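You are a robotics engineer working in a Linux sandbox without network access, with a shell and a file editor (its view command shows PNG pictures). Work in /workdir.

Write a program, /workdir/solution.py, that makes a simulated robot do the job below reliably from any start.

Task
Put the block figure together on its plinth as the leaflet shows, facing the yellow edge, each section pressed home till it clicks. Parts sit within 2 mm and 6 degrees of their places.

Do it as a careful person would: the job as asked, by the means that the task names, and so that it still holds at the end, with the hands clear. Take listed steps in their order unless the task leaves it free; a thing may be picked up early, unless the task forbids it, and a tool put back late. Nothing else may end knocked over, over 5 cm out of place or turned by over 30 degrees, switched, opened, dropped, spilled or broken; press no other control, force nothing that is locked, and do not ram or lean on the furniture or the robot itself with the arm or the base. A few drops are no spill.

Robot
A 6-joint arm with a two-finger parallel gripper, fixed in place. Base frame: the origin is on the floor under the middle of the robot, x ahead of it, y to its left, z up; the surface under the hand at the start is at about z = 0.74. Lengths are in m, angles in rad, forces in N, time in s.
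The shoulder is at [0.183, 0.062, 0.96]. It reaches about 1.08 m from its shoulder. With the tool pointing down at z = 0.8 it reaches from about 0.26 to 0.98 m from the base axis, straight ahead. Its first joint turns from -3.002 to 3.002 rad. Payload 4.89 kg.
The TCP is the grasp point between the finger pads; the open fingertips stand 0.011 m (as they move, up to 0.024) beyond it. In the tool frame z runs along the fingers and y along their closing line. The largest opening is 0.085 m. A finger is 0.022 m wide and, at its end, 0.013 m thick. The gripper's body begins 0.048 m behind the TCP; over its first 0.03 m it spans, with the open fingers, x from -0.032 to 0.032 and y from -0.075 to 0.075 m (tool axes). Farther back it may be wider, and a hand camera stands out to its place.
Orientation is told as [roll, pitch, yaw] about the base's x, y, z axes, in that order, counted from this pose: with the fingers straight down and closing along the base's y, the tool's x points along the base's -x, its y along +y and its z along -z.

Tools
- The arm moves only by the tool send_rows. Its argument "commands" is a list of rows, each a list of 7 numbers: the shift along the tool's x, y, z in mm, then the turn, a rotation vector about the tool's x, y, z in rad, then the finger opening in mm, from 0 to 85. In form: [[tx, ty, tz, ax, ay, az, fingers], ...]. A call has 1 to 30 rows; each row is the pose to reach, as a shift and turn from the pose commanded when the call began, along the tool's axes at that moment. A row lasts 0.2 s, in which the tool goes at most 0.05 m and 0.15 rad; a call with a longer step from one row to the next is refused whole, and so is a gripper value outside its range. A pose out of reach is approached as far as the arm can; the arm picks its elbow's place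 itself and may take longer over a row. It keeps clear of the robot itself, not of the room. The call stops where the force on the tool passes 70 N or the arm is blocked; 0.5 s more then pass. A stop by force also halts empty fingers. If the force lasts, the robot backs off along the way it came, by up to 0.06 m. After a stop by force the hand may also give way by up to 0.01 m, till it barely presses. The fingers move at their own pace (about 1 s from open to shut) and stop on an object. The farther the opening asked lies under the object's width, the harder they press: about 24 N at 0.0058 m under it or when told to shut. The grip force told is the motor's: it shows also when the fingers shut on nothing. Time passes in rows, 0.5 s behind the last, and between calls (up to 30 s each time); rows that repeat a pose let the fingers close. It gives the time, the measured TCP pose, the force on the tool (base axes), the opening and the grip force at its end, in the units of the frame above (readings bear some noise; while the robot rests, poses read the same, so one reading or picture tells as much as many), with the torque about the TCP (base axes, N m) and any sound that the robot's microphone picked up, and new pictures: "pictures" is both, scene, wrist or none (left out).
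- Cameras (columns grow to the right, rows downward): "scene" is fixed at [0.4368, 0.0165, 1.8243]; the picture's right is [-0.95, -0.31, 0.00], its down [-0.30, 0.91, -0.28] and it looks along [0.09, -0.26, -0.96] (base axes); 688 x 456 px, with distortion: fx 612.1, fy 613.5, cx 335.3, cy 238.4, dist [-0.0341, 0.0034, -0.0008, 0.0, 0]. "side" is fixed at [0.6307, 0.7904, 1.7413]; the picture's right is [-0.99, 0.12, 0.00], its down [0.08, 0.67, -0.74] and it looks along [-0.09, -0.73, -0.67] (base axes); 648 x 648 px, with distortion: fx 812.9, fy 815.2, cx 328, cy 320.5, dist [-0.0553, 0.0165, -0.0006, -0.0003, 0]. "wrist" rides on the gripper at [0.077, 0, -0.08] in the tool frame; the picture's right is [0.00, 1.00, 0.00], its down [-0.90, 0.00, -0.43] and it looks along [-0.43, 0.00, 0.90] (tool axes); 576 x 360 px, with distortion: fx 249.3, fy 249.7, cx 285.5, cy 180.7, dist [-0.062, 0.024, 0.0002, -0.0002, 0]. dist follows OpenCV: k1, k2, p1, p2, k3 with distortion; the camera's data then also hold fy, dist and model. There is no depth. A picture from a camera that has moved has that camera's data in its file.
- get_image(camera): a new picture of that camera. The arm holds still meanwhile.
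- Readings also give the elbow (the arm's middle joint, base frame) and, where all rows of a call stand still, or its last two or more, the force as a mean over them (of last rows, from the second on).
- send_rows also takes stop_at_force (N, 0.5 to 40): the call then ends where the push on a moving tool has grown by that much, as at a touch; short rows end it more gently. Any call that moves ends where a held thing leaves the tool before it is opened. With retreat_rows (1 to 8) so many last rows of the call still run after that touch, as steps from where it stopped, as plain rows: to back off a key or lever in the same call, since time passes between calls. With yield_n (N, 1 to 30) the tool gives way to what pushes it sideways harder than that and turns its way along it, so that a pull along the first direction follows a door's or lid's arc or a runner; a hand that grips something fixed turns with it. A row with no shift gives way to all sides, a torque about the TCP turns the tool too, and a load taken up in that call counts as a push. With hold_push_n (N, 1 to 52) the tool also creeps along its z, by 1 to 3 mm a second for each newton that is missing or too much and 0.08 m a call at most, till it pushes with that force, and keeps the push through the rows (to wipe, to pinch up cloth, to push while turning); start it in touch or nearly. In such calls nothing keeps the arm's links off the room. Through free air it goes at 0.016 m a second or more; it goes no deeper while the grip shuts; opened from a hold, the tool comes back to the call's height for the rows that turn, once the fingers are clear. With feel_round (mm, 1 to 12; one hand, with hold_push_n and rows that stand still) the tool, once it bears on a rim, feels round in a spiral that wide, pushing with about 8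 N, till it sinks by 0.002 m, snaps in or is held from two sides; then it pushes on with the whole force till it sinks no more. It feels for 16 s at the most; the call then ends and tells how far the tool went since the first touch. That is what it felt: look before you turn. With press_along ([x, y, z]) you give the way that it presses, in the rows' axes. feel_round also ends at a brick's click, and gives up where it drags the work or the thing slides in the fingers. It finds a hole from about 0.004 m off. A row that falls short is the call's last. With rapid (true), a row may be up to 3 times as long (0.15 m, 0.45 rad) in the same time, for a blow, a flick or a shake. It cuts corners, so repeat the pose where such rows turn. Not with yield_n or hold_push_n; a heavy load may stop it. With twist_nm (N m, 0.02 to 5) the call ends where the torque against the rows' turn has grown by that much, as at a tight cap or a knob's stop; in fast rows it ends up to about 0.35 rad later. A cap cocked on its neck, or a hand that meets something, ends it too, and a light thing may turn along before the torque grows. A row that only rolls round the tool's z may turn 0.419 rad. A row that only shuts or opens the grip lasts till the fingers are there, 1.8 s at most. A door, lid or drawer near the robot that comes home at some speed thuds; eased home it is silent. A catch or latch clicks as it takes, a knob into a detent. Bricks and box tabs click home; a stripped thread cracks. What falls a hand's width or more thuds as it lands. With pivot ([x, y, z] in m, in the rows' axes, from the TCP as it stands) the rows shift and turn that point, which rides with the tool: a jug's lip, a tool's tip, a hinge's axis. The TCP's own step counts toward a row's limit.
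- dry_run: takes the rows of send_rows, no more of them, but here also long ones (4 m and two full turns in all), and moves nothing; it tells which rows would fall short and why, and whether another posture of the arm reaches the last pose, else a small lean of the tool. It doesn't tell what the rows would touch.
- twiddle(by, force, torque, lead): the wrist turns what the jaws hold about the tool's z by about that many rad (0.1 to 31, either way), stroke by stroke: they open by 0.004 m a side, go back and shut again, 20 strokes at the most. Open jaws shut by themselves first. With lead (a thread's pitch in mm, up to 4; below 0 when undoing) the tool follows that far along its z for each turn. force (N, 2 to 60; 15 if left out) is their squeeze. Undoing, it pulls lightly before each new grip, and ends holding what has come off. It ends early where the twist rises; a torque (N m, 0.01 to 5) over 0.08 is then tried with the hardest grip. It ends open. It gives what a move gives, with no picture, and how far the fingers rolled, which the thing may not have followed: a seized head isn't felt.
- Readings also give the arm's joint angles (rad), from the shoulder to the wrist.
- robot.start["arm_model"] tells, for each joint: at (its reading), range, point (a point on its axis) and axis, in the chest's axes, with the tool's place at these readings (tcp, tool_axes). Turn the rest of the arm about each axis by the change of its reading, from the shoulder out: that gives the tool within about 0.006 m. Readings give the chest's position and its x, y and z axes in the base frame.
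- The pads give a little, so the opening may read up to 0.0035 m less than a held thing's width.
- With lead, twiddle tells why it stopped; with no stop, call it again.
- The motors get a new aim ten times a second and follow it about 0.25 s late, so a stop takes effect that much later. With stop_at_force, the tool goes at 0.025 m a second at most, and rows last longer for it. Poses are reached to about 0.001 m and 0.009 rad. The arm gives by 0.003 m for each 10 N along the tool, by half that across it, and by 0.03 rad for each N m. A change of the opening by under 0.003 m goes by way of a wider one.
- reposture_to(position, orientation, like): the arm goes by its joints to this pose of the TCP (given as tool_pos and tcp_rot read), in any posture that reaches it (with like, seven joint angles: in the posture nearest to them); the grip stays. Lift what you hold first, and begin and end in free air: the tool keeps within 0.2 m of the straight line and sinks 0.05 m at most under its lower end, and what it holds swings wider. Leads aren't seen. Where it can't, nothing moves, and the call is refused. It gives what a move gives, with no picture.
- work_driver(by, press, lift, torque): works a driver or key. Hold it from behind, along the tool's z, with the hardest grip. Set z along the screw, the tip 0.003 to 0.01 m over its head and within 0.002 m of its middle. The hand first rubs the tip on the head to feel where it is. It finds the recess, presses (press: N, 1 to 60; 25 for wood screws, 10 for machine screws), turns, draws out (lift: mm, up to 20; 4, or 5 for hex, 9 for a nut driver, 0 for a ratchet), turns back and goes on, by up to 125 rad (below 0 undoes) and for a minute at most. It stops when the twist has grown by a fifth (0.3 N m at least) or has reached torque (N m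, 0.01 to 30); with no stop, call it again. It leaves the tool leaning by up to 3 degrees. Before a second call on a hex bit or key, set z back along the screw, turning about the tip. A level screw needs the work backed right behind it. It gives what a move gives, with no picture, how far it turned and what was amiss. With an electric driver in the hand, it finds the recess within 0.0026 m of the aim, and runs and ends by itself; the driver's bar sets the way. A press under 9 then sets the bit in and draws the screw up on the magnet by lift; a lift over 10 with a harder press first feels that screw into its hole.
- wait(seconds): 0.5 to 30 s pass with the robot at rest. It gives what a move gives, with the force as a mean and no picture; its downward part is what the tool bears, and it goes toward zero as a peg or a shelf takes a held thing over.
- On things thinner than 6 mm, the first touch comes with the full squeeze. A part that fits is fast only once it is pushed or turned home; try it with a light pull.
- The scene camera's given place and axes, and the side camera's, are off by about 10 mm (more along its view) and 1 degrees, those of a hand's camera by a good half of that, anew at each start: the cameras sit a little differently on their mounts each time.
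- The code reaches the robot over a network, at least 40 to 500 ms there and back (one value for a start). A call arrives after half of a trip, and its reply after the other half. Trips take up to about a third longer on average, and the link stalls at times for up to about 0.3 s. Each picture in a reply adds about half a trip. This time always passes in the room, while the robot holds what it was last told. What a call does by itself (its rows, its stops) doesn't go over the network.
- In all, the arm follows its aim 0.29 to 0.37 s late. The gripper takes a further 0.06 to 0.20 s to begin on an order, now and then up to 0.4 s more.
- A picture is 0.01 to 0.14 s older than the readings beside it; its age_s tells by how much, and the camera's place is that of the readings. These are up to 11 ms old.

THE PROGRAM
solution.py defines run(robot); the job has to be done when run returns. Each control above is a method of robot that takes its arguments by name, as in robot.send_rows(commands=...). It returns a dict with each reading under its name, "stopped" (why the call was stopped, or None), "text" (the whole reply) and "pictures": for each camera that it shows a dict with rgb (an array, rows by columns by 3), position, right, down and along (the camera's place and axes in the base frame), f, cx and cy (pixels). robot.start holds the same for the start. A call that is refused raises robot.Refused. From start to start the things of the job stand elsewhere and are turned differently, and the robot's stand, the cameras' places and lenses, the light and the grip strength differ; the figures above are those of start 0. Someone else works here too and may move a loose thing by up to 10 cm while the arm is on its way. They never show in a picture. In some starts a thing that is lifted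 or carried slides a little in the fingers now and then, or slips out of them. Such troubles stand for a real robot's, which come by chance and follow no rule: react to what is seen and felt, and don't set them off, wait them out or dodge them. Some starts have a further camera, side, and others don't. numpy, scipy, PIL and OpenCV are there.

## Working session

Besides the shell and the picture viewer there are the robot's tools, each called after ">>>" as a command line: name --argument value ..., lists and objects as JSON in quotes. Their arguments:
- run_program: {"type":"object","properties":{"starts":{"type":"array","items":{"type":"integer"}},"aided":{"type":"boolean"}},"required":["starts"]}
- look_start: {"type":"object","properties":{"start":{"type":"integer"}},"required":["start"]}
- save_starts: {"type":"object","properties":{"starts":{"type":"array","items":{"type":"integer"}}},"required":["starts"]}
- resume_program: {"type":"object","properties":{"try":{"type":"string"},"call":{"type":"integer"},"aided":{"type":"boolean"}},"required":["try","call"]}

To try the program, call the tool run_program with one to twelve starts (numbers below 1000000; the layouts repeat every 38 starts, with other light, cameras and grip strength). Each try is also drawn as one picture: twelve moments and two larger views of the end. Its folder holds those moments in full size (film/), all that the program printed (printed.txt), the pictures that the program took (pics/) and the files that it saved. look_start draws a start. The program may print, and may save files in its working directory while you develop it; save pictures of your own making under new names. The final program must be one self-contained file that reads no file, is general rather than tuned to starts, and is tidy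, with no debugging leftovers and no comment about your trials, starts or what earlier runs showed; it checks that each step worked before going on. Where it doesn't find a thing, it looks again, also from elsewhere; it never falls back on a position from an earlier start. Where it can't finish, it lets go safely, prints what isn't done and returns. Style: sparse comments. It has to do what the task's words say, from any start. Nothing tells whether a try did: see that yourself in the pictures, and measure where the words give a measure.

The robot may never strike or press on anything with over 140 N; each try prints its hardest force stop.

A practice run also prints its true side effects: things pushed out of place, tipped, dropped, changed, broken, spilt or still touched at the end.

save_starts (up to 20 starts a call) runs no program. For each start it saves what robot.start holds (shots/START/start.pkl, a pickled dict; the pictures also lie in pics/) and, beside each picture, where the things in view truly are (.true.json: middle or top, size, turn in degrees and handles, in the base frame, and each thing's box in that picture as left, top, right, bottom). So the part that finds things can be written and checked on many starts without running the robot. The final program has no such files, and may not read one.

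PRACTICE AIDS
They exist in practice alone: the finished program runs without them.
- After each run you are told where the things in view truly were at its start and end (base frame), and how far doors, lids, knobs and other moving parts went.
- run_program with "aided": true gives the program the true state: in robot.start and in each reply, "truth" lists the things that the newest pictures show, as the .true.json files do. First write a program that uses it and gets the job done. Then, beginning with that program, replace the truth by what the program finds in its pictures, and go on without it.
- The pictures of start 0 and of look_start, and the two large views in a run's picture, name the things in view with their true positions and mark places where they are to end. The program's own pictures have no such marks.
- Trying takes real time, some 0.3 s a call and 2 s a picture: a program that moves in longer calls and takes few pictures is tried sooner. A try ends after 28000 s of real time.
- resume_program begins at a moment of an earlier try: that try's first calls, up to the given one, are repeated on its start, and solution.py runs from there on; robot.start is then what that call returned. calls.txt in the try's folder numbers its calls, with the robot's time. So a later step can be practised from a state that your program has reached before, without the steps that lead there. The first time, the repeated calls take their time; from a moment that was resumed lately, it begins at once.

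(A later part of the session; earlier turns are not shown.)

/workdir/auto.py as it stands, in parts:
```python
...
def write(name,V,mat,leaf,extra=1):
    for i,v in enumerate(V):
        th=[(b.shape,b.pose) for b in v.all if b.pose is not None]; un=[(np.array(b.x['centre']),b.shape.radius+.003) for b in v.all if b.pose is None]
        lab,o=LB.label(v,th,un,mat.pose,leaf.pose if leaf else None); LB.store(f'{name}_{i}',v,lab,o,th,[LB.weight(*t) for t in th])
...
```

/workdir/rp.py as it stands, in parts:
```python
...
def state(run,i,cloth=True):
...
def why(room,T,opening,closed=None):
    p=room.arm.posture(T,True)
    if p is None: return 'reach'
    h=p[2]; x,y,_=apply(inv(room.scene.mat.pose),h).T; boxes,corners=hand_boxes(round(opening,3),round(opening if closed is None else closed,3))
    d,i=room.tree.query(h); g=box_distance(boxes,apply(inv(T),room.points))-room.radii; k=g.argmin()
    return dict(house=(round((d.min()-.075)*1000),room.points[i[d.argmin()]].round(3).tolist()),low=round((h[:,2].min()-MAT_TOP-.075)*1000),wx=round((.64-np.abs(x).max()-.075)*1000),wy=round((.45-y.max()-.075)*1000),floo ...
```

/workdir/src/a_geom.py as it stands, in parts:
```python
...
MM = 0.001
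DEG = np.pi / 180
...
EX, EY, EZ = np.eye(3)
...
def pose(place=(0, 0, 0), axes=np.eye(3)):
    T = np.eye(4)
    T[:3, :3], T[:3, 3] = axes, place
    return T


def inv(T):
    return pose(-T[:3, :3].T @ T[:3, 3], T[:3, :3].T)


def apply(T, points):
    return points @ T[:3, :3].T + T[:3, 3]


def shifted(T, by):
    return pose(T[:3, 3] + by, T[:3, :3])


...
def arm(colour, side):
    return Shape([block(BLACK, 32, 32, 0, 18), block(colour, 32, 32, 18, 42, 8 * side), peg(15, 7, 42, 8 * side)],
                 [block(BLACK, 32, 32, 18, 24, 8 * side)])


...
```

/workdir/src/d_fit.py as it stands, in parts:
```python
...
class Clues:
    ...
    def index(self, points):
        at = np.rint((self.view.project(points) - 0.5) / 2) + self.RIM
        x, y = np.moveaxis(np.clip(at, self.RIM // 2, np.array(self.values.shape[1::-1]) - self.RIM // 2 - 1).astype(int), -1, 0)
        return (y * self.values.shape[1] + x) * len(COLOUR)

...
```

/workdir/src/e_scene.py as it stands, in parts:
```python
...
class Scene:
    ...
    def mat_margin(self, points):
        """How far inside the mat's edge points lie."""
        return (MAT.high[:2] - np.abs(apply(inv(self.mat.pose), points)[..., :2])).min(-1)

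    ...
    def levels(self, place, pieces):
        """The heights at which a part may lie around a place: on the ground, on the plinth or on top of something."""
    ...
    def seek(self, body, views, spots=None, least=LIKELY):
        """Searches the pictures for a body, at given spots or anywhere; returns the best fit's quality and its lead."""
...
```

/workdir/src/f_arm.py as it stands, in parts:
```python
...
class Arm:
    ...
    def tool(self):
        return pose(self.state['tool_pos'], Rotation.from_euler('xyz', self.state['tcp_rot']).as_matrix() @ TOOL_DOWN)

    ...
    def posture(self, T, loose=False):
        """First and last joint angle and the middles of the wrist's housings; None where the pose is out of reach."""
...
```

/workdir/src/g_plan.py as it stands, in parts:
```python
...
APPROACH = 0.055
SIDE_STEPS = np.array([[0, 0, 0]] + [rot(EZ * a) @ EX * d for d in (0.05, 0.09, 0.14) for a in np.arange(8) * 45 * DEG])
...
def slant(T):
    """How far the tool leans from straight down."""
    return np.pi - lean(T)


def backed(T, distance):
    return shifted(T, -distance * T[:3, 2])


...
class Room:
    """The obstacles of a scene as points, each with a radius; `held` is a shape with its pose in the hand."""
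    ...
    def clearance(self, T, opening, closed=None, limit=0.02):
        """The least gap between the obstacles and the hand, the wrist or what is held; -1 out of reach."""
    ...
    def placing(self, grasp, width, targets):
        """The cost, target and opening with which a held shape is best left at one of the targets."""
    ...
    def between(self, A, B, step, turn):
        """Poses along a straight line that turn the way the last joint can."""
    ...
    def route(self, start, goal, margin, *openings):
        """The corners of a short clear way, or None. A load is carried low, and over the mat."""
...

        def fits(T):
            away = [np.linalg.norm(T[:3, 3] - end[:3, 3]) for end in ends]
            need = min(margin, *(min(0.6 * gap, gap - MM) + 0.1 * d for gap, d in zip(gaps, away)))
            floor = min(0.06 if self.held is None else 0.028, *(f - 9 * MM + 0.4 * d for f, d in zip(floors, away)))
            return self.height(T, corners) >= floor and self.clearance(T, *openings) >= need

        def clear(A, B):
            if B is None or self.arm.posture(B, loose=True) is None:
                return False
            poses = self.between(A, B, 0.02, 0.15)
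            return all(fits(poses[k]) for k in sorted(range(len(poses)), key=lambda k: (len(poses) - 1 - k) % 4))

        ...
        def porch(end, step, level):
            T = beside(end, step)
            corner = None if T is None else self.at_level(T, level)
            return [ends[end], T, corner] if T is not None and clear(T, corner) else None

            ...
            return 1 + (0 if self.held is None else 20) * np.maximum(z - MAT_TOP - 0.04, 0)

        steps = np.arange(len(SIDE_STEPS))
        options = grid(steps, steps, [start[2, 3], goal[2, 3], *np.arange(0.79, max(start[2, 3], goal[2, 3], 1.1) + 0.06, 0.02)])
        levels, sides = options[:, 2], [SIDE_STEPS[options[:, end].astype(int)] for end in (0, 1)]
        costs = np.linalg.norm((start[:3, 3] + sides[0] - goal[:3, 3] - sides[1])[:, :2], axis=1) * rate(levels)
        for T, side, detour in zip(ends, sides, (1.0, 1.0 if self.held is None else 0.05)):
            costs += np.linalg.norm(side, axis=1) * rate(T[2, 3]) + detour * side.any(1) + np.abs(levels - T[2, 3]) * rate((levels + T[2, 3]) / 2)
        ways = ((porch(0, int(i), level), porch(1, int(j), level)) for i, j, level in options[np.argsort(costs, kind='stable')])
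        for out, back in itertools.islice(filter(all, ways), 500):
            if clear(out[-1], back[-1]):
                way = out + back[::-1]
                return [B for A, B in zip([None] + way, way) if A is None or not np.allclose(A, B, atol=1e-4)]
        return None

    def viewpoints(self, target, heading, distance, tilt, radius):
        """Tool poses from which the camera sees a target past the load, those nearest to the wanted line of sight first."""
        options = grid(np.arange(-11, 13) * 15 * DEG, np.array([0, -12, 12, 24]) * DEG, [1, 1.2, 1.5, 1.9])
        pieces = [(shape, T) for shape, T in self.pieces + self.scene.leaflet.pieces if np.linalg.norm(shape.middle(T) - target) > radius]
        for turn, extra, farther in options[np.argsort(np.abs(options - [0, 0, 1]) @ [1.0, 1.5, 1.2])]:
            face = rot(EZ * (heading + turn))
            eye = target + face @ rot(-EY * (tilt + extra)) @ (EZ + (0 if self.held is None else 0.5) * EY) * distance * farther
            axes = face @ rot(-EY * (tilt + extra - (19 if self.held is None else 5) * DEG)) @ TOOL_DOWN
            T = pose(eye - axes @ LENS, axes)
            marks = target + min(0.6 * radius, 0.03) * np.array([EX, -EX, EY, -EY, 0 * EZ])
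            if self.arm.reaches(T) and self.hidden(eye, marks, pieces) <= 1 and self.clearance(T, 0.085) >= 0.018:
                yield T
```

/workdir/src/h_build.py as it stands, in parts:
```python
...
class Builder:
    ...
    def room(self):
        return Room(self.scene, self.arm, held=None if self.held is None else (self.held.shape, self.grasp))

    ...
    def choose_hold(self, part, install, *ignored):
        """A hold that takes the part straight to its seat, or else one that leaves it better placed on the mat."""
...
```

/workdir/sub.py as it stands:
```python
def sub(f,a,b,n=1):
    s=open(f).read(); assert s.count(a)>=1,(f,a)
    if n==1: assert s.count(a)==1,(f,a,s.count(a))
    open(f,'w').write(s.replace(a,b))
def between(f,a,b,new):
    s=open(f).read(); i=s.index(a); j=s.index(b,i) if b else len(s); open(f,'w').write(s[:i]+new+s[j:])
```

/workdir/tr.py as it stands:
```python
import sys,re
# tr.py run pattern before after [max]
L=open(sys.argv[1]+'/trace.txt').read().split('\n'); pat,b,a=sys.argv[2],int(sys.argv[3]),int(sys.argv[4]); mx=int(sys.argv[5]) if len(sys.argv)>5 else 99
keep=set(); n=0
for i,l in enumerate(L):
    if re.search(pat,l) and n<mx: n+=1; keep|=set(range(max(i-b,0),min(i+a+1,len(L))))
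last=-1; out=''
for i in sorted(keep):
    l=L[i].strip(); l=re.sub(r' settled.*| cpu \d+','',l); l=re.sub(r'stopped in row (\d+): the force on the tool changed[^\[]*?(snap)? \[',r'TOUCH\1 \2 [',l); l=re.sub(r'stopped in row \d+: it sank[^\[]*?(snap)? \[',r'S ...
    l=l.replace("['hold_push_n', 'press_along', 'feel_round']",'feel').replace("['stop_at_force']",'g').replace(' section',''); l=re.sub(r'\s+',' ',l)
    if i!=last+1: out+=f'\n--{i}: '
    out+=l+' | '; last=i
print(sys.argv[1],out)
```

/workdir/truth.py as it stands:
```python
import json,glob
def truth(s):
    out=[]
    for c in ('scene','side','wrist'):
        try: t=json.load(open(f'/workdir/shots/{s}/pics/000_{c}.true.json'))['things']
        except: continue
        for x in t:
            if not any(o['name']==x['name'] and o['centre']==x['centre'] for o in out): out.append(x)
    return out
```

>>> run_program --starts '[141,142,143,144,149,151,155,156]' --aided true

```text
start 141: the program ran to its end; ended at 1063 s after 482 calls; force stops 0; side effects: none; picture: runs/019_start141/film.png
truly, at the start (base frame, m): figure plinth middle [0.701, -0.235, 0.765], turned 43.0 degrees; white-booted leg middle [0.906, -0.154, 0.771], turned 140.0 degrees; red-booted leg middle [0.454, -0.52, 0.77], turned 136.0 degrees; hip section middle [0.544, -0.487, 0.762], turned 139.0 degrees; belly section middle [0.987, -0.032, 0.754], turned -58.0 degrees; chest section middle [0.771, -0.359, 0.765], turned 65.0 degrees; neck section middle [0.596, -0.619, 0.762], turned -2.0 degrees; snout section middle [0.657, -0.527, 0.762], turned -48.0 degrees; brow section middle [1.025, -0.228, 0.765], turned -84.0 degrees; little crown middle [0.862, -0.416, 0.76], turned -56.0 degrees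; figure ear middle [0.799, -0.517, 0.752], turned 32.0 degrees; figure ear middle [0.519, -0.295, 0.752], turned -72.0 degrees; white-sleeved arm middle [0.424, -0.446, 0.774], turned 97.0 degrees; red-sleeved arm middle [0.849, -0.261, 0.774], turned -69.0 degrees; white figure hand middle [0.545, -0.269, 0.755], turned 55.0 degrees; red figure hand middle [0.61, -0.312, 0.763], turned -134.0 degrees
truly, at the end (base frame, m): figure plinth middle [0.701, -0.235, 0.765], turned 43.0 degrees; white-booted leg middle [0.689, -0.257, 0.795], turned 43.0 degrees; red-booted leg middle [0.724, -0.224, 0.795], turned 43.0 degrees; hip section middle [0.701, -0.235, 0.822], turned 43.0 degrees; belly section middle [0.701, -0.235, 0.84], turned 42.0 degrees; chest section middle [0.701, -0.235, 0.861], turned 42.0 degrees; neck section middle [0.701, -0.235, 0.882], turned 43.0 degrees; snout section middle [0.704, -0.238, 0.9], turned 42.0 degrees; brow section middle [0.701, -0.235, 0.921], turned 42.0 degrees; little crown middle [0.701, -0.235, 0.941], turned -48.0 degrees; figure ear middle [0.675, -0.259, 0.941], turned -137.0 degrees; figure ear middle [0.728, -0.21, 0.941], turned 133.0 degrees; white-sleeved arm middle [0.651, -0.28, 0.894], turned 42.0 degrees; red-sleeved arm middle [0.751, -0.189, 0.894], turned 42.0 degrees; white figure hand middle [0.648, -0.283, 0.926], turned -138.0 degrees; red figure hand middle [0.754, -0.186, 0.925], turned 43.0 degrees
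The figure is complete.
t 1063.3 cpu 275 pics 130

start 142: the program ran to its end; ended at 1100 s after 475 calls; force stops 0; side effects: none; picture: runs/019_start142/film.png
truly, at the start (base frame, m): figure plinth middle [0.682, -0.286, 0.765], turned -135.0 degrees; white-booted leg middle [0.995, -0.03, 0.763], turned 87.0 degrees; red-booted leg middle [0.711, -0.57, 0.771], turned -38.0 degrees; hip section middle [0.499, -0.508, 0.762], turned 61.0 degrees; belly section middle [0.926, -0.118, 0.762], turned 147.0 degrees; chest section middle [0.791, -0.359, 0.765], turned -163.0 degrees; neck section middle [0.609, -0.64, 0.762], turned -56.0 degrees; snout section middle [0.688, -0.496, 0.762], turned -42.0 degrees; brow section middle [1.047, -0.159, 0.761], turned 141.0 degrees; little crown middle [0.82, -0.115, 0.76], turned -135.0 degrees; figure ear middle [0.722, -0.138, 0.76], turned 127.0 degrees; figure ear middle [0.436, -0.418, 0.76], turned -142.0 degrees; white-sleeved arm middle [0.628, -0.425, 0.774], turned -26.0 degrees; red-sleeved arm middle [0.871, -0.411, 0.774], turned 143.0 degrees; white figure hand middle [0.952, -0.25, 0.763], turned -1.0 degrees; red figure hand middle [0.599, -0.357, 0.763], turned 3.0 degrees
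truly, at the end (base frame, m): figure plinth middle [0.682, -0.286, 0.765], turned -135.0 degrees; white-booted leg middle [0.693, -0.264, 0.795], turned -136.0 degrees; red-booted leg middle [0.659, -0.298, 0.795], turned -135.0 degrees; hip section middle [0.682, -0.286, 0.822], turned -136.0 degrees; belly section middle [0.682, -0.286, 0.84], turned -136.0 degrees; chest section middle [0.682, -0.286, 0.861], turned -136.0 degrees; neck section middle [0.682, -0.286, 0.882], turned 44.0 degrees; snout section middle [0.679, -0.284, 0.9], turned -136.0 degrees; brow section middle [0.682, -0.286, 0.921], turned -136.0 degrees; little crown middle [0.682, -0.286, 0.941], turned 44.0 degrees; figure ear middle [0.708, -0.261, 0.941], turned 44.0 degrees; figure ear middle [0.656, -0.312, 0.941], turned 44.0 degrees; white-sleeved arm middle [0.731, -0.239, 0.894], turned -136.0 degrees; red-sleeved arm middle [0.633, -0.334, 0.894], turned -135.0 degrees; white figure hand middle [0.734, -0.236, 0.925], turned 44.0 degrees; red figure hand middle [0.63, -0.337, 0.925], turned 44.0 degrees
Trying again with the brow section: the carry was cut short.
Trying again with the brow section: the carry was cut short.
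Trying again with the left ear: the carry was cut short.
The figure is complete.
t 1100.2 cpu 246 pics 137

start 143: the program ran to its end; ended at 1081 s after 482 calls; force stops 0; side effects: none; picture: runs/019_start143/film.png
truly, at the start (base frame, m): figure plinth middle [0.682, -0.357, 0.765], turned -135.0 degrees; white-booted leg middle [0.618, -0.283, 0.768], turned -30.0 degrees; red-booted leg middle [0.449, -0.511, 0.771], turned -74.0 degrees; hip section middle [0.684, -0.628, 0.762], turned 99.0 degrees; belly section middle [0.928, -0.314, 0.762], turned -60.0 degrees; chest section middle [0.621, -0.482, 0.765], turned -52.0 degrees; neck section middle [0.537, -0.355, 0.758], turned -122.0 degrees; snout section middle [0.605, -0.737, 0.761], turned 42.0 degrees; brow section middle [1.021, -0.263, 0.765], turned -95.0 degrees; little crown middle [0.807, -0.093, 0.757], turned 100.0 degrees; figure ear middle [0.841, -0.141, 0.76], turned -133.0 degrees; figure ear middle [0.465, -0.429, 0.752], turned 107.0 degrees; white-sleeved arm middle [0.815, -0.33, 0.774], turned -29.0 degrees; red-sleeved arm middle [0.984, -0.14, 0.76], turned 35.0 degrees; white figure hand middle [0.849, -0.521, 0.761], turned 2.0 degrees; red figure hand middle [0.709, -0.222, 0.763], turned 14.0 degrees
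truly, at the end (base frame, m): figure plinth middle [0.682, -0.357, 0.765], turned -135.0 degrees; white-booted leg middle [0.693, -0.334, 0.795], turned -135.0 degrees; red-booted leg middle [0.659, -0.368, 0.795], turned -135.0 degrees; hip section middle [0.682, -0.357, 0.822], turned -135.0 degrees; belly section middle [0.682, -0.357, 0.84], turned 45.0 degrees; chest section middle [0.682, -0.357, 0.861], turned -135.0 degrees; neck section middle [0.682, -0.357, 0.882], turned -135.0 degrees; snout section middle [0.679, -0.354, 0.9], turned -136.0 degrees; brow section middle [0.682, -0.357, 0.921], turned -136.0 degrees; little crown middle [0.682, -0.357, 0.941], turned -46.0 degrees; figure ear middle [0.707, -0.331, 0.941], turned 135.0 degrees; figure ear middle [0.656, -0.382, 0.941], turned -45.0 degrees; white-sleeved arm middle [0.73, -0.309, 0.894], turned -135.0 degrees; red-sleeved arm middle [0.633, -0.404, 0.894], turned -135.0 degrees; white figure hand middle [0.733, -0.306, 0.926], turned 45.0 degrees; red figure hand middle [0.631, -0.407, 0.925], turned -135.0 degrees
Trying again with the left ear: the carry was cut short.
Trying again with the left ear: the carry was cut short.
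Trying again with the red-sleeved arm: the carry was cut short.
The figure is complete.
t 1081.4 cpu 285 pics 134

start 144: the program ran to its end; ended at 1014 s after 436 calls; force stops 0; side effects: none; picture: runs/019_start144/film.png
truly, at the start (base frame, m): figure plinth middle [0.541, -0.286, 0.765], turned -135.0 degrees; white-booted leg middle [0.77, -0.15, 0.771], turned 102.0 degrees; red-booted leg middle [0.349, -0.387, 0.771], turned 136.0 degrees; hip section middle [0.466, -0.418, 0.762], turned -127.0 degrees; belly section middle [0.912, -0.131, 0.754], turned -53.0 degrees; chest section middle [0.651, -0.396, 0.765], turned -141.0 degrees; neck section middle [0.482, -0.651, 0.762], turned -33.0 degrees; snout section middle [0.3, -0.477, 0.762], turned 150.0 degrees; brow section middle [0.737, -0.29, 0.765], turned -45.0 degrees; little crown middle [0.833, -0.072, 0.752], turned 44.0 degrees; figure ear middle [0.683, -0.002, 0.756], turned -171.0 degrees; figure ear middle [0.598, -0.351, 0.76], turned -114.0 degrees; white-sleeved arm middle [0.567, -0.553, 0.774], turned 108.0 degrees; red-sleeved arm middle [0.826, 0.004, 0.766], turned -4.0 degrees; white figure hand middle [0.689, -0.477, 0.759], turned 51.0 degrees; red figure hand middle [0.559, -0.152, 0.763], turned -95.0 degrees
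truly, at the end (base frame, m): figure plinth middle [0.541, -0.286, 0.765], turned -135.0 degrees; white-booted leg middle [0.552, -0.263, 0.795], turned -135.0 degrees; red-booted leg middle [0.518, -0.297, 0.795], turned -135.0 degrees; hip section middle [0.541, -0.286, 0.822], turned -135.0 degrees; belly section middle [0.541, -0.286, 0.84], turned 45.0 degrees; chest section middle [0.541, -0.286, 0.861], turned -135.0 degrees; neck section middle [0.541, -0.286, 0.882], turned 45.0 degrees; snout section middle [0.538, -0.283, 0.9], turned -135.0 degrees; brow section middle [0.541, -0.286, 0.921], turned -135.0 degrees; little crown middle [0.541, -0.286, 0.941], turned 45.0 degrees; figure ear middle [0.515, -0.312, 0.941], turned 45.0 degrees; figure ear middle [0.566, -0.261, 0.941], turned 135.0 degrees; white-sleeved arm middle [0.589, -0.238, 0.894], turned -135.0 degrees; red-sleeved arm middle [0.492, -0.334, 0.894], turned -136.0 degrees; white figure hand middle [0.591, -0.235, 0.926], turned 46.0 degrees; red figure hand middle [0.49, -0.337, 0.925], turned -135.0 degrees
Trying again with the hip section: the carry was cut short.
The figure is complete.
t 1014.3 cpu 276 pics 119

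start 149: the program ran to its end; ended at 1042 s after 463 calls; force stops 0; side effects: none; picture: runs/019_start149/film.png
truly, at the start (base frame, m): figure plinth middle [0.657, -0.223, 0.765], turned -133.0 degrees; white-booted leg middle [0.639, -0.053, 0.769], turned 45.0 degrees; red-booted leg middle [0.518, -0.495, 0.771], turned 71.0 degrees; hip section middle [0.45, -0.395, 0.762], turned -3.0 degrees; belly section middle [0.873, 0.078, 0.754], turned -55.0 degrees; chest section middle [0.596, -0.371, 0.765], turned 124.0 degrees; neck section middle [0.313, -0.378, 0.759], turned -7.0 degrees; snout section middle [0.63, -0.604, 0.754], turned 73.0 degrees; brow section middle [0.753, -0.322, 0.765], turned -103.0 degrees; little crown middle [0.553, -0.14, 0.757], turned -48.0 degrees; figure ear middle [1.005, -0.105, 0.752], turned -128.0 degrees; figure ear middle [0.386, -0.434, 0.76], turned 114.0 degrees; white-sleeved arm middle [0.457, -0.227, 0.771], turned 114.0 degrees; red-sleeved arm middle [0.798, -0.046, 0.774], turned -67.0 degrees; white figure hand middle [0.864, -0.255, 0.763], turned 166.0 degrees; red figure hand middle [0.645, -0.514, 0.761], turned -67.0 degrees
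truly, at the end (base frame, m): figure plinth middle [0.657, -0.223, 0.765], turned -133.0 degrees; white-booted leg middle [0.667, -0.2, 0.795], turned -133.0 degrees; red-booted leg middle [0.635, -0.235, 0.795], turned -133.0 degrees; hip section middle [0.657, -0.223, 0.822], turned -133.0 degrees; belly section middle [0.657, -0.223, 0.84], turned 47.0 degrees; chest section middle [0.657, -0.223, 0.861], turned -133.0 degrees; neck section middle [0.657, -0.223, 0.882], turned 47.0 degrees; snout section middle [0.654, -0.22, 0.9], turned -133.0 degrees; brow section middle [0.657, -0.223, 0.921], turned -134.0 degrees; little crown middle [0.657, -0.223, 0.941], turned 46.0 degrees; figure ear middle [0.632, -0.249, 0.941], turned -44.0 degrees; figure ear middle [0.682, -0.197, 0.941], turned -44.0 degrees; white-sleeved arm middle [0.703, -0.173, 0.894], turned -134.0 degrees; red-sleeved arm middle [0.61, -0.272, 0.894], turned -133.0 degrees; white figure hand middle [0.706, -0.17, 0.926], turned -133.0 degrees; red figure hand middle [0.608, -0.275, 0.925], turned 47.0 degrees
Trying again with the white-sleeved arm: the carry was cut short.
Trying again with the white-sleeved arm: there is no clear way to the part.
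The figure is complete.
t 1042.1 cpu 229 pics 128

start 151: the program ran to its end; ended at 1020 s after 470 calls; force stops 0; side effects: none; picture: runs/019_start151/film.png
truly, at the start (base frame, m): figure plinth middle [0.576, -0.251, 0.765], turned -135.0 degrees; white-booted leg middle [0.779, -0.363, 0.771], turned 132.0 degrees; red-booted leg middle [0.368, -0.383, 0.771], turned -162.0 degrees; hip section middle [0.434, -0.495, 0.762], turned 70.0 degrees; belly section middle [0.773, -0.088, 0.762], turned 148.0 degrees; chest section middle [0.668, -0.395, 0.765], turned -20.0 degrees; neck section middle [0.723, -0.318, 0.762], turned -70.0 degrees; snout section middle [0.581, -0.505, 0.762], turned 142.0 degrees; brow section middle [0.885, 0.021, 0.757], turned -175.0 degrees; little crown middle [0.736, -0.177, 0.76], turned 37.0 degrees; figure ear middle [0.59, -0.128, 0.76], turned 130.0 degrees; figure ear middle [0.294, -0.444, 0.756], turned -166.0 degrees; white-sleeved arm middle [0.548, -0.413, 0.774], turned -96.0 degrees; red-sleeved arm middle [0.93, -0.264, 0.756], turned -164.0 degrees; white figure hand middle [0.638, -0.052, 0.76], turned -13.0 degrees; red figure hand middle [0.408, -0.257, 0.752], turned -121.0 degrees
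truly, at the end (base frame, m): figure plinth middle [0.576, -0.251, 0.765], turned -135.0 degrees; white-booted leg middle [0.587, -0.228, 0.795], turned -135.0 degrees; red-booted leg middle [0.553, -0.262, 0.795], turned -135.0 degrees; hip section middle [0.575, -0.251, 0.822], turned -135.0 degrees; belly section middle [0.575, -0.251, 0.84], turned -135.0 degrees; chest section middle [0.575, -0.251, 0.861], turned -135.0 degrees; neck section middle [0.575, -0.251, 0.882], turned -135.0 degrees; snout section middle [0.573, -0.248, 0.9], turned -135.0 degrees; brow section middle [0.575, -0.251, 0.921], turned -135.0 degrees; little crown middle [0.575, -0.251, 0.941], turned -135.0 degrees; figure ear middle [0.601, -0.225, 0.941], turned -136.0 degrees; figure ear middle [0.55, -0.276, 0.941], turned 45.0 degrees; white-sleeved arm middle [0.623, -0.202, 0.894], turned -135.0 degrees; red-sleeved arm middle [0.528, -0.299, 0.894], turned -134.0 degrees; white figure hand middle [0.626, -0.2, 0.926], turned 46.0 degrees; red figure hand middle [0.525, -0.302, 0.925], turned -135.0 degrees
Trying again with the snout section: the snout section has moved.
The figure is complete.
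t 1020.2 cpu 207 pics 129

start 155: the program ran to its end; ended at 989 s after 466 calls; force stops 0; side effects: none; picture: runs/019_start155/film.png
truly, at the start (base frame, m): figure plinth middle [0.612, -0.216, 0.765], turned -135.0 degrees; white-booted leg middle [0.719, -0.146, 0.771], turned 84.0 degrees; red-booted leg middle [0.511, -0.296, 0.771], turned -143.0 degrees; hip section middle [0.474, -0.438, 0.762], turned -135.0 degrees; belly section middle [0.852, -0.076, 0.762], turned -148.0 degrees; chest section middle [0.521, -0.162, 0.762], turned 51.0 degrees; neck section middle [0.495, -0.561, 0.76], turned 41.0 degrees; snout section middle [0.566, -0.361, 0.762], turned 129.0 degrees; brow section middle [0.854, -0.205, 0.765], turned 130.0 degrees; little crown middle [0.763, -0.393, 0.758], turned -137.0 degrees; figure ear middle [0.742, -0.236, 0.76], turned 81.0 degrees; figure ear middle [0.318, -0.368, 0.755], turned 45.0 degrees; white-sleeved arm middle [0.404, -0.404, 0.774], turned 35.0 degrees; red-sleeved arm middle [1.009, -0.177, 0.756], turned -135.0 degrees; white figure hand middle [0.759, -0.09, 0.763], turned 85.0 degrees; red figure hand middle [0.578, -0.508, 0.763], turned 112.0 degrees
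truly, at the end (base frame, m): figure plinth middle [0.611, -0.215, 0.765], turned -135.0 degrees; white-booted leg middle [0.623, -0.192, 0.795], turned -135.0 degrees; red-booted leg middle [0.589, -0.226, 0.795], turned -135.0 degrees; hip section middle [0.611, -0.215, 0.822], turned -135.0 degrees; belly section middle [0.611, -0.215, 0.84], turned -135.0 degrees; chest section middle [0.611, -0.215, 0.861], turned -135.0 degrees; neck section middle [0.611, -0.215, 0.882], turned -135.0 degrees; snout section middle [0.608, -0.212, 0.9], turned -135.0 degrees; brow section middle [0.611, -0.215, 0.921], turned -135.0 degrees; little crown middle [0.611, -0.215, 0.941], turned -45.0 degrees; figure ear middle [0.637, -0.19, 0.941], turned -45.0 degrees; figure ear middle [0.586, -0.241, 0.941], turned 45.0 degrees; white-sleeved arm middle [0.659, -0.167, 0.894], turned -134.0 degrees; red-sleeved arm middle [0.563, -0.263, 0.894], turned -135.0 degrees; white figure hand middle [0.662, -0.164, 0.926], turned 45.0 degrees; red figure hand middle [0.56, -0.266, 0.925], turned -135.0 degrees
Trying again with the hip section: the hip section is not where it was.
Trying again with the snout section: the carry was cut short.
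Trying again with the right ear: the carry was cut short.
The figure is complete.
t 989.4 cpu 185 pics 127

start 156: the program ran to its end; ended at 963 s after 446 calls; force stops 0; side effects: none; picture: runs/019_start156/film.png
truly, at the start (base frame, m): figure plinth middle [0.612, -0.216, 0.765], turned -135.0 degrees; white-booted leg middle [0.733, -0.008, 0.771], turned -45.0 degrees; red-booted leg middle [0.643, -0.31, 0.771], turned 137.0 degrees; hip section middle [0.395, -0.386, 0.762], turned 158.0 degrees; belly section middle [0.923, 0.061, 0.754], turned 41.0 degrees; chest section middle [0.786, -0.288, 0.765], turned -135.0 degrees; neck section middle [0.498, -0.57, 0.759], turned -44.0 degrees; snout section middle [0.659, -0.445, 0.762], turned 104.0 degrees; brow section middle [0.895, -0.066, 0.765], turned 3.0 degrees; little crown middle [0.957, -0.211, 0.756], turned -66.0 degrees; figure ear middle [0.515, -0.164, 0.752], turned -136.0 degrees; figure ear middle [0.415, -0.5, 0.752], turned -130.0 degrees; white-sleeved arm middle [0.603, -0.593, 0.756], turned -120.0 degrees; red-sleeved arm middle [0.78, -0.147, 0.774], turned -141.0 degrees; white figure hand middle [0.601, -0.109, 0.763], turned 135.0 degrees; red figure hand middle [0.426, -0.289, 0.763], turned -37.0 degrees
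truly, at the end (base frame, m): figure plinth middle [0.612, -0.215, 0.765], turned -135.0 degrees; white-booted leg middle [0.623, -0.193, 0.795], turned -135.0 degrees; red-booted leg middle [0.589, -0.227, 0.795], turned -135.0 degrees; hip section middle [0.612, -0.215, 0.822], turned -135.0 degrees; belly section middle [0.612, -0.215, 0.84], turned 45.0 degrees; chest section middle [0.612, -0.215, 0.861], turned -135.0 degrees; neck section middle [0.611, -0.215, 0.882], turned 45.0 degrees; snout section middle [0.609, -0.212, 0.9], turned -135.0 degrees; brow section middle [0.611, -0.215, 0.921], turned -135.0 degrees; little crown middle [0.611, -0.215, 0.941], turned 45.0 degrees; figure ear middle [0.637, -0.19, 0.941], turned -44.0 degrees; figure ear middle [0.586, -0.241, 0.941], turned 45.0 degrees; white-sleeved arm middle [0.66, -0.167, 0.894], turned -135.0 degrees; red-sleeved arm middle [0.563, -0.263, 0.894], turned -135.0 degrees; white figure hand middle [0.663, -0.165, 0.926], turned -134.0 degrees; red figure hand middle [0.56, -0.266, 0.925], turned 45.0 degrees
Trying again with the right ear: the right ear has moved.
Trying again with the white-sleeved arm: there is no clear way to the part.
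The figure is complete.
t 963.4 cpu 195 pics 121
```

```bash
cd /workdir; export OPENBLAS_NUM_THREADS=1; python3 tr.py runs/019_start149 'NO WAY' 8 14 3 | cut -c1-1800; python3 tr.py runs/019_start156 'NO WAY' 6 14 3 | cut -c1-1800; grep -c 'NO WAY' runs/019*/trace.txt runs/017*/trace.txt | grep -v ':0'; for s in 142 143; do python3 tr.py runs/019_start$s 'left the tool' 4 0 | cut -c1-1300; done
```

```text
runs/019_start149 
--575: rows 9 g t 748.7 TOUCH9 [-0.2, -0.3, -0.7] w 0.042 | > let_go t 748.7 | > pick white-sleeved arm t 751.9 | > inspect white-sleeved arm t 751.9 | pic 90 | seek white-sleeved arm [0.66 0.06] flat err [0.1 0.5 0.4] yaw 0.7 tilt 66.0/66 | > choose_hold white-sleeved arm t 755.2 | hold [ 1. 0. 30.] [-0.26 0. -0.97] cam [ 1. 0. -0.3] w 32 open 46 slant 51 cost 0.37 | NO WAY [ 0.551 -0.35 0.811] | TROUBLE there is no clear way to the part | > recover t 755.2 | > pick white-sleeved arm t 755.2 | > inspect white-sleeved arm t 755.2 | pic 91 | seek white-sleeved arm [0.65 0.65] flat err [-0.1 0.7 0.4] yaw 0.9 tilt 66.0/66 | > choose_hold white-sleeved arm t 769.1 | hold [ 4. 0. 31.] [-0.5 0. -0.87] cam [-0.9 0. 0.5] w 32 open 46 slant 36 cost 0.39 | pic 92 | judge [0.6 0.57] | judge [0.63 0.56] | rows 1 g t 780.5 None [0.0, -0.7, 0.2] w 0.0461 | rows 1 g t 781.4 None [-0.9, -0.2, 0.1] w 0.0461 | rows 1 g t 782.4 None [0.3, 0.5, -0.2] w 0.0461 | 
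runs/019_start156 
--566: pic 86 | seek white-sleeved arm [0.67 0.12] free !!err [2. 2.6 6.4] yaw 0.5 tilt 87.0/90 | pic 87 | seek white-sleeved arm [0.7 0.16] flat err [ 0.6 -0.5 0. ] yaw 0.1 tilt 90.0/90 | > choose_hold white-sleeved arm t 695.5 | hold [-8. -9. 49.] [ 0. 0.5 -0.87] cam [ 0. -0.9 -0.5] w 32 open 46 slant 60 cost 0.98 | NO WAY [ 0.39 -0.446 0.8 ] | TROUBLE there is no clear way to the part | > recover t 695.5 | > pick white-sleeved arm t 695.5 | > inspect white-sleeved arm t 695.5 | pic 88 | seek white-sleeved arm [0.69 0.15] free !!err [2.4 2.3 6.1] yaw 0.8 tilt 87.7/90 | pic 89 | seek white-sleeved arm [0.69 0.16] flat err [ 0.6 -0.3 0. ] yaw -0.4 tilt 90.0/90 | > choose_hold white-sleeved arm t 713.3 | hold [ -8. -17. 40.] [ 0. 0.87 -0.5 ] cam [-0. 0.5 0.9] w 32 open 46 slant 30 cost 1.06 | pic 90 | judge [0.58 0.76] | judge [0.59 0.76] | rows 2 g t 719.2 None [0.7, -0.8, -0.3] w 0.0461 | 
runs/019_start141/trace.txt:24
runs/019_start143/trace.txt:16
runs/019_start144/trace.txt:15
runs/019_start149/trace.txt:1
runs/019_start156/trace.txt:1
runs/019_start142 
--339: pic 52 | rows 6 g t 441.7 None [0.3, -0.2, -1.6] w 0.0483 | > install brow t 441.7 | > sight_figure t 441.7 | rows 30 [] t 445.0 stopped in row 8: the held thing left the tool; the commanded pose is [0.1, -0.5, 0.9] w 0.0 | 
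--372: pic 60 | rows 6 g t 502.4 None [0.1, 0.1, -0.6] w 0.0481 | > install brow t 502.4 | > sight_figure t 502.4 | rows 30 [] t 517.2 stopped in row 30: the held thing left the tool; the commanded pose is thud [-0.1, -0.2, -0.3] w 0.0003 | 
--459: pic 78 | rows 6 g t 635.8 None [0.4, 0.0, 0.6] w 0.024 | > install left ear t 635.8 | > sight_figure t 635.8 | rows 27 [] t 639.0 stopped in row 10: the held thing left the tool; the commanded pose is [1.4, -0.2, 0.1] w 0.0 | 
runs/019_start143 
--422: pic 65 | rows 6 g t 534.4 None [0.6, 0.3, 0.4] w 0.0239 | > install left ear t 534.4 | > sight_figure t 534.4 | rows 25 [] t 540.0 stopped in row 21: the held thing left the tool; the commanded pose is thud [0.2, -1.3, 0.8] w 0.0 | 
--452: pic 72 | rows 6 g t 579.5 None [0.6, 0.6, 0.0] w 0.0242 | > install left ear t 579.5 | > sight_figure t 579.5 | rows 27 [] t 585.5 stopped in row 24: the held thing left the tool; the commanded pose is thud [0.1, 0.5, 0.0] w 0.0 | 
--646: > gauge t 800.2 | pic 101 | imprint 1459 moved [0. 0. 0.] 0.0 like 0.99 | grasp [22.9 0. -1. ] err [0.3 0.4 0. ] yaw 156.0 tilt 90.1/90 | rows 18 [] t 814.6 stopped in row 18: the held thing left the tool; the commanded pose is thud [-0.5, -0.1, -0.5] w 0.0 | 
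```

```bash
cd /workdir; export OPENBLAS_NUM_THREADS=1; for s in 141 143 144; do python3 tr.py runs/019_start$s 'NO WAY' 5 3 | cut -c1-2200; done
```

```text
runs/019_start141 
--747: rows 13 g t 903.5 None [0.2, -0.3, 0.0] w 0.0377 | pic 116 | rows 6 g t 908.2 None [0.7, -1.1, -0.8] w 0.0238 | > install white hand t 908.2 | > sight_figure t 908.2 | NO WAY [ 0.635 -0.295 0.973] | NO WAY [ 0.598 -0.255 0.973] | NO WAY [ 0.672 -0.336 0.973] | > find_figure t 908.2 | NO WAY [ 0.63 -0.083 1.004] | pic 117 | pic 118 | > track_figure t 938.1 | 
--793: rows 13 g t 978.4 None [-0.1, -0.1, -1.1] w 0.0379 | pic 123 | rows 6 g t 982.8 None [0.1, -0.7, -0.2] w 0.0239 | > install red hand t 982.8 | > sight_figure t 982.8 | NO WAY [ 0.771 -0.17 0.966] | NO WAY [ 0.808 -0.211 0.966] | NO WAY [ 0.734 -0.13 0.966] | > find_figure t 982.8 | NO WAY [ 0.63 -0.083 1.004] | NO WAY [ 0.596 -0.056 1.06 ] | NO WAY [ 0.593 -0.107 1.004] | NO WAY [ 0.672 -0.07 1.004] | NO WAY [ 0.68 -0.076 1.009] | NO WAY [ 0.582 -0.091 0.989] | NO WAY [ 0.645 -0.035 1.06 ] | NO WAY [ 0.553 -0.09 1.06 ] | NO WAY [ 0.79 -0.093 1.004] | NO WAY [ 0.794 -0.049 1.06 ] | NO WAY [ 0.75 -0.074 1.004] | NO WAY [ 0.824 -0.12 1.004] | NO WAY [ 0.824 -0.131 1.009] | NO WAY [ 0.758 -0.056 0.989] | NO WAY [ 0.839 -0.079 1.06 ] | NO WAY [ 0.743 -0.031 1.06 ] | NO WAY [ 0.539 -0.196 1.004] | pic 124 | pic 125 | > track_figure t 1028.4 | 
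runs/019_start143 
--790: rows 13 g t 1000.7 None [-0.7, -0.3, -0.6] w 0.0386 | pic 127 | rows 6 g t 1005.1 None [-0.6, 0.4, -1.0] w 0.0241 | > install red hand t 1005.1 | > sight_figure t 1005.1 | NO WAY [ 0.611 -0.427 0.968] | NO WAY [ 0.573 -0.387 0.968] | NO WAY [ 0.65 -0.466 0.968] | > find_figure t 1005.1 | NO WAY [ 0.637 -0.196 1.004] | NO WAY [ 0.608 -0.163 1.06 ] | NO WAY [ 0.597 -0.213 1.004] | NO WAY [ 0.68 -0.189 1.004] | NO WAY [ 0.688 -0.197 1.009] | NO WAY [ 0.588 -0.195 0.989] | NO WAY [ 0.66 -0.15 1.06] | NO WAY [ 0.56 -0.189 1.06 ] | NO WAY [ 0.793 -0.232 1.004] | NO WAY [ 0.805 -0.19 1.06 ] | NO WAY [ 0.757 -0.207 1.004] | NO WAY [ 0.821 -0.265 1.004] | NO WAY [ 0.819 -0.275 1.009] | pic 128 | pic 129 | > track_figure t 1051.4 | 
runs/019_start144 
--429: rows 13 g t 538.8 None [0.0, 0.1, 0.2] w 0.0385 | pic 66 | rows 6 g t 543.5 None [0.2, 1.1, 0.3] w 0.0241 | > install left ear t 543.5 | > sight_figure t 543.5 | NO WAY [ 0.569 -0.258 0.985] | NO WAY [ 0.53 -0.219 0.985] | NO WAY [ 0.608 -0.297 0.985] | > find_figure t 543.5 | NO WAY [ 0.498 -0.125 1.004] | NO WAY [ 0.469 -0.092 1.06 ] | NO WAY [ 0.458 -0.141 1.004] | NO WAY [ 0.542 -0.119 1.004] | NO WAY [ 0.549 -0.127 1.008] | NO WAY [ 0.522 -0.08 1.06 ] | NO WAY [ 0.421 -0.116 1.06 ] | NO WAY [ 0.423 -0.167 1.004] | NO WAY [ 0.654 -0.164 1.004] | NO WAY [ 0.666 -0.121 1.06 ] | NO WAY [ 0.618 -0.138 1.004] | NO WAY [ 0.682 -0.197 1.004] | pic 67 | pic 68 | > track_figure t 591.4 | 
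```

```bash
cd /workdir; export OPENBLAS_NUM_THREADS=1; cat > t2.py <<'E'
from rp import *
import time
for run,i in (('runs/019_start141',116),('runs/019_start141',123),('runs/019_start143',127),('runs/019_start144',66)):
    b,V,P=state(run,i); sc=b.scene; part=b.held; arm=b.arm
    arm.state['tool_pos']=list(np.array(arm.state['tool_pos'])+[0,0,.025])
    seats=[T for T in b.seats(part) if slant(T@inv(b.grasp))<38*DEG]
    _,target,op=Room(sc,arm).placing(b.grasp,arm.width,seats); seat=inv(sc.figure.pose)@target
    goal=sc.figure.pose@shifted(seat,np.array([.25*seat[0,3],0,.026]))@inv(b.grasp); room=b.room
    print(run,part.name,arm.tool[:3,3].round(3),goal[:3,3].round(3),'mat margin',sc.mat_margin(arm.tool[:3,3]).round(3),sc.mat_margin(goal[:3,3]).round(3),'in fig',apply(inv(sc.figure.pose),arm.tool[:3,3]).round(3))
    print(' roll',np.round(arm.posture(arm.tool,True)[:2],2),np.round(arm.posture(goal,True)[:2],2),why(room,arm.tool,arm.width),why(room,goal,arm.width))
    t=time.time(); print(room.route(arm.tool,goal,.016,arm.width,arm.width),time.time()-t)
    for z in np.arange(0,.25,.03): print('  ',round(z,2),round(room.clearance(shifted(arm.tool,EZ*z),arm.width)*1000),end='')
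    print()
E
python3 t2.py
```

```text
runs/019_start141 white hand [ 0.545 -0.268  0.802] [ 0.635 -0.295  0.973] mat margin -0.025 0.058 in fig [-0.138  0.081  0.054]
 roll [-0.75  1.45] [-0.68 -1.42] {'house': (71, [0.658, -0.258, 0.952]), 'low': 221, 'wx': 351, 'wy': 555, 'floor': 30, 'hand': (8, [0.627, -0.283, 0.886], [0.036, 0.076, -0.084])} {'house': (191, [0.666, -0.267, 0.952]), 'low': 392, 'wx': 390, 'wy': 471, 'floor': 201, 'hand': (31, [0.645, -0.291, 0.92], [-0.011, -0.003, 0.053])}
None 2.4152672290802
   0.0 8   0.03 4   0.06 5   0.09 20   0.12 20   0.15 20   0.18 20   0.21 20   0.24 20
runs/019_start141 red hand [ 0.608 -0.315  0.803] [ 0.771 -0.17   0.966] mat margin 0.053 0.067 in fig [-0.124  0.004  0.055]
 roll [-0.84 -1.65] [-0.34  2.07] {'house': (64, [0.637, -0.294, 0.94]), 'low': 213, 'wx': 307, 'wy': 475, 'floor': 29, 'hand': (3, [0.648, -0.305, 0.898], [-0.059, -0.022, -0.082])} {'house': (185, [0.685, -0.228, 0.952]), 'low': 376, 'wx': 357, 'wy': 460, 'floor': 192, 'hand': (26, [0.758, -0.178, 0.919], [-0.002, -0.004, 0.049])}
None 1.7102854251861572
   0.0 3   0.03 3   0.06 17   0.09 16   0.12 15   0.15 16   0.18 20   0.21 20   0.24 20
runs/019_start143 red hand [ 0.717 -0.218  0.805] [ 0.611 -0.427  0.968] mat margin 0.012 0.085 in fig [-0.123 -0.073  0.057]
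 roll [-0.41  2.54] [-1.03 -1.84] {'house': (39, [0.707, -0.314, 0.952]), 'low': 191, 'wx': 338, 'wy': 458, 'floor': 30, 'hand': (4, [0.73, -0.292, 0.865], [-0.036, 0.074, -0.049])} {'house': (209, [0.648, -0.39, 0.952]), 'low': 354, 'wx': 245, 'wy': 446, 'floor': 193, 'hand': (29, [0.628, -0.415, 0.92], [0.007, -0.004, 0.051])}
None 2.9545772075653076
   0.0 4   0.03 -2   0.06 -3   0.09 7   0.12 20   0.15 20   0.18 20   0.21 20   0.24 20
runs/019_start144 left ear [ 0.603 -0.352  0.804] [ 0.569 -0.258  0.985] mat margin 0.134 0.085 in fig [0.002 0.091 0.056]
 roll [-0.78  2.79] [-0.71 -1.49] {'house': (34, [0.535, -0.281, 0.937]), 'low': 223, 'wx': 435, 'wy': 353, 'floor': 32, 'hand': (5, [0.561, -0.3, 0.904], [-0.06, -0.03, -0.1])} {'house': (214, [0.568, -0.258, 0.937]), 'low': 404, 'wx': 470, 'wy': 444, 'floor': 213, 'hand': (25, [0.566, -0.266, 0.937], [0.008, -0.004, 0.047])}
None 3.71768856048584
   0.0 5   0.03 5   0.06 19   0.09 20   0.12 20   0.15 20   0.18 20   0.21 20   0.24 20
```

```bash
cd /workdir; export OPENBLAS_NUM_THREADS=1; python3 - <<'E'
from sub import *
between('src/g_plan.py',"        ways = ((porch(0, int(i), level)","    def viewpoints(",'''        options = options[np.argsort(costs, kind='stable')]
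        for lowest in (0, max(start[2, 3], goal[2, 3]), levels.max()):
            ways = ((porch(0, int(i), level), porch(1, int(j), level)) for i, j, level in options if level >= lowest)
            for out, back in itertools.islice(filter(all, ways), 300):
                if clear(out[-1], back[-1]):
                    way = out + back[::-1]
                    return [B for A, B in zip([None] + way, way) if A is None or not np.allclose(A, B, atol=1e-4)]
        return None

''')
sub('t2.py',"print(room.route(arm.tool,goal,.016,arm.width,arm.width),time.time()-t)","print([[T[:3,3].round(2).tolist() for T in room.route(arm.tool,goal,m,arm.width,arm.width) or []] for m in (.016,.006)],time.time()-t)")
E
python3 t2.py | grep -A0 '^\['
```

```text
[[], []] 3.428980588912964
--
[[], []] 4.247779130935669
--
[[], []] 5.496231317520142
--
[[], []] 8.093468189239502
```

```bash
cd /workdir; export OPENBLAS_NUM_THREADS=1; cat >> t2.py <<'E'
    for k,s in enumerate(SIDE_STEPS[:17]):
        A=shifted(arm.tool,s); 
        c=[round(room.clearance(T,arm.width)*1000) for T in room.between(arm.tool,A,.02,.15)]
        c2=min(round(room.clearance(shifted(A,EZ*z),arm.width)*1000) for z in np.arange(0,.3,.02))
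        top=shifted(A,EZ*(1.1-A[2,3])); G=shifted(goal,EZ*(1.1-goal[2,3]))
        c3=min(round(room.clearance(T,arm.width)*1000) for T in room.between(top,G,.02,.15))
        print('   ',s[:2].round(2),round(sc.mat_margin(A[:3,3])*1000),c,c2,c3)
    print([round(room.clearance(shifted(goal,EZ*z),arm.width)*1000) for z in np.arange(0,.2,.02)])
E
python3 t2.py | grep -v roll | cut -c1-110 | head -44
```

```text
runs/019_start141 white hand [ 0.545 -0.268  0.802] [ 0.635 -0.295  0.973] mat margin -0.025 0.058 in fig [-0.
[[], []] 4.835808277130127
   0.0 8   0.03 4   0.06 5   0.09 20   0.12 20   0.15 20   0.18 20   0.21 20   0.24 20
    [0. 0.] -25 [8] 4 20
    [0.05 0.  ] 10 [0, -10, -15] -15 20
    [0.04 0.04] -25 [-2, -5, -7] -9 20
    [0.   0.05] -60 [10, 19, 20] 20 20
    [-0.04  0.04] -75 [16, 20, 20] 20 20
    [-0.05  0.  ] -60 [20, 20, 20] 20 20
    [-0.04 -0.04] -25 [20, 20, 20] 20 20
    [-0.   -0.05] 10 [17, 17, 17] 17 20
    [ 0.04 -0.04] 25 [7, 0, 0] 0 20
    [0.09 0.  ] 39 [0, -12, -15, -29, -30] -30 20
    [0.06 0.06] -25 [-3, -5, -8, -10, -12] -12 20
    [0.   0.09] -89 [11, 20, 20, 20, 20] 20 20
    [-0.06  0.06] -115 [18, 20, 20, 20, 20] 20 20
    [-0.09  0.  ] -89 [20, 20, 20, 20, 20] 20 20
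    [-0.06 -0.06] -25 [20, 20, 20, 20, 20] 20 20
    [-0.   -0.09] 38 [17, 17, 17, 14, 8] 8 20
    [ 0.06 -0.06] 65 [7, 0, 0, -9, -16] -16 20
[16, 20, 20, 20, 20, 20, 20, 20, 20, 20]
runs/019_start141 red hand [ 0.608 -0.315  0.803] [ 0.771 -0.17   0.966] mat margin 0.053 0.067 in fig [-0.124
[[], []] 4.179866790771484
   0.0 3   0.03 3   0.06 17   0.09 16   0.12 15   0.15 16   0.18 20   0.21 20   0.24 20
    [0. 0.] 53 [3] 3 20
    [0.05 0.  ] 88 [-7, -16, -15] -15 20
    [0.04 0.04] 53 [-10, -23, -27] -27 20
    [0.   0.05] 18 [-5, -15, -14] -15 20
    [-0.04  0.04] 3 [4, 4, 12] 12 20
    [-0.05  0.  ] 18 [15, 20, 20] 20 20
    [-0.04 -0.04] 53 [19, 20, 20] 20 20
    [-0.   -0.05] 88 [15, 20, 20] 20 20
    [ 0.04 -0.04] 103 [3, 4, 4] 4 20
    [0.09 0.  ] 117 [-7, -18, -17, -15, -15] -15 20
    [0.06 0.06] 53 [-12, -26, -30, -41, -41] -41 20
    [0.   0.09] -10 [-6, -13, -17, -15, -15] -15 20
    [-0.06  0.06] -37 [4, 4, 16, 20, 20] 17 20
    [-0.09  0.  ] -11 [16, 20, 20, 20, 20] 20 20
    [-0.06 -0.06] 53 [20, 20, 20, 20, 20] 20 20
    [-0.   -0.09] 116 [16, 20, 20, 20, 20] 20 20
    [ 0.06 -0.06] 143 [3, 4, 6, 18, 20] 19 20
[16, 20, 20, 20, 20, 20, 20, 20, 20, 20]
runs/019_start143 red hand [ 0.717 -0.218  0.805] [ 0.611 -0.427  0.968] mat margin 0.012 0.085 in fig [-0.123
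[[], []] 6.18079948425293Traceback (most recent call last):
  File "/workdir/t2.py", line 19, in <module>
    c3=min(round(room.clearance(T,arm.width)*1000) for T in room.between(top,G,.02,.15))
                                                            ~~~~~~~~~~~~^^^^^^^^^^^^^^^
  File "/workdir/src/g_plan.py", line 214, in between
    (swing_a, roll_a, _), (swing_b, roll_b, _) = self.arm.posture(A, loose=True), self.arm.posture(B, loose=True)
    ^^^^^^^^^^^^^^^^^^^^
TypeError: cannot unpack non-iterable NoneType object
```

```bash
cd /workdir; export OPENBLAS_NUM_THREADS=1; python3 - <<'E'
from sub import *
g='src/g_plan.py'
sub(g,"        def fits(T):","        def fits(T, floor):")
sub(g,"floor = min(0.06 if self.held is None else 0.028, *(f - 9 * MM","floor = min(floor, *(f - 9 * MM")
sub(g,"        def clear(A, B):","        def clear(A, B, floor=0.014):")
sub(g,"all(fits(poses[k]) for k","all(fits(poses[k], floor) for k")
sub(g,"if clear(out[-1], back[-1]):","if clear(out[-1], back[-1], 0.06 if self.held is None else 0.028):")
s=open('t2.py').read(); open('t2.py','w').write(s[:s.index("    for k,s in")])
E
python3 t2.py | grep -A0 '^\['; cat > t3.py <<'E'
from rp import *
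for run,i,name in (('runs/019_start149',90,'white-sleeved arm'),('runs/019_start156',87,'white-sleeved arm')):
    b,V,P=state(run,i); p=P[name]; b.scene.seek(p,[V[i]],[p.middle]); h,o=b.choose_hold(p,True); goal=backed(p.pose@h.pose,APPROACH); room=b.room
    t=time.time(); print(goal[:3,3].round(3),slant(goal)/DEG,why(room,goal,.085,o),[[T[:3,3].round(2).tolist() for T in room.route(b.arm.tool,goal,m,.085,o) or []] for m in (.016,.006)],time.time()-t)
E
python3 t3.py
```

```text
[[], [[0.54, -0.27, 0.8], [0.54, -0.36, 0.8], [0.54, -0.36, 0.89], [0.6, -0.33, 0.89], [0.6, -0.33, 0.97], [0.63, -0.3, 0.97]]] 5.072788238525391
--
[[[0.61, -0.32, 0.8], [0.61, -0.41, 0.8], [0.61, -0.41, 0.93], [0.83, -0.23, 0.93], [0.83, -0.23, 0.97], [0.77, -0.17, 0.97]], [[0.61, -0.32, 0.8], [0.61, -0.41, 0.8], [0.61, -0.41, 0.91], [0.83, -0.23, 0.91], [0.83, -0.23, 0.97], [0.77, -0.17, 0.97]]] 9.155235528945923
--
[[[0.72, -0.22, 0.8], [0.77, -0.22, 0.8], [0.77, -0.22, 1.01], [0.61, -0.43, 1.01], [0.61, -0.43, 0.97]], [[0.72, -0.22, 0.8], [0.77, -0.22, 0.8], [0.77, -0.22, 0.97], [0.58, -0.39, 0.97], [0.61, -0.43, 0.97]]] 10.8743577003479
--
[[[0.6, -0.35, 0.8], [0.64, -0.32, 0.8], [0.64, -0.32, 0.98], [0.57, -0.26, 0.98]], [[0.6, -0.35, 0.8], [0.64, -0.32, 0.8], [0.64, -0.32, 0.98], [0.57, -0.26, 0.98]]] 6.878114223480225
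[ 0.551 -0.35   0.811] 51.037181958608215 {'house': (88, [0.633, -0.266, 0.952]), 'low': 140, 'wx': 350, 'wy': 211, 'floor': 40, 'hand': (4, [0.614, -0.292, 0.844], [0.009, 0.082, -0.041])} [[[0.52, -0.34, 0.84], [0.55, -0.4, 0.84], [0.55, -0.4, 0.81], [0.55, -0.35, 0.81]], [[0.52, -0.34, 0.84], [0.55, -0.4, 0.84], [0.55, -0.4, 0.81], [0.55, -0.35, 0.81]]] 1.0930166244506836
[ 0.402 -0.439  0.816] 44.998938126742814 {'house': (127, [0.251, -0.534, 0.785]), 'low': 164, 'wx': 52, 'wy': 478, 'floor': 45, 'hand': (34, [0.446, -0.432, 0.78], [0.004, 0.016, 0.054])} [[[0.46, -0.41, 0.84], [0.46, -0.41, 0.85], [0.4, -0.44, 0.85], [0.4, -0.44, 0.82]], [[0.46, -0.41, 0.84], [0.46, -0.41, 0.85], [0.4, -0.44, 0.85], [0.4, -0.44, 0.82]]] 0.12708568572998047
```

```bash
cd /workdir; export OPENBLAS_NUM_THREADS=1 MALLOC_TRIM_THRESHOLD_=1000000000 MALLOC_MMAP_THRESHOLD_=33554432 MALLOC_TOP_PAD_=67108864; nohup python3 lab2.py runs/017_start71 runs/019_start* > lab19.log 2>&1 &
timeout 570 python3 ksim.py drop 100 190 2>&1 | cut -c1-200 > k1.txt; grep -c . k1.txt; grep -E 'FAIL|NOWAY|NOHOLD|UNREACH|Error' k1.txt
```

```text
90
```

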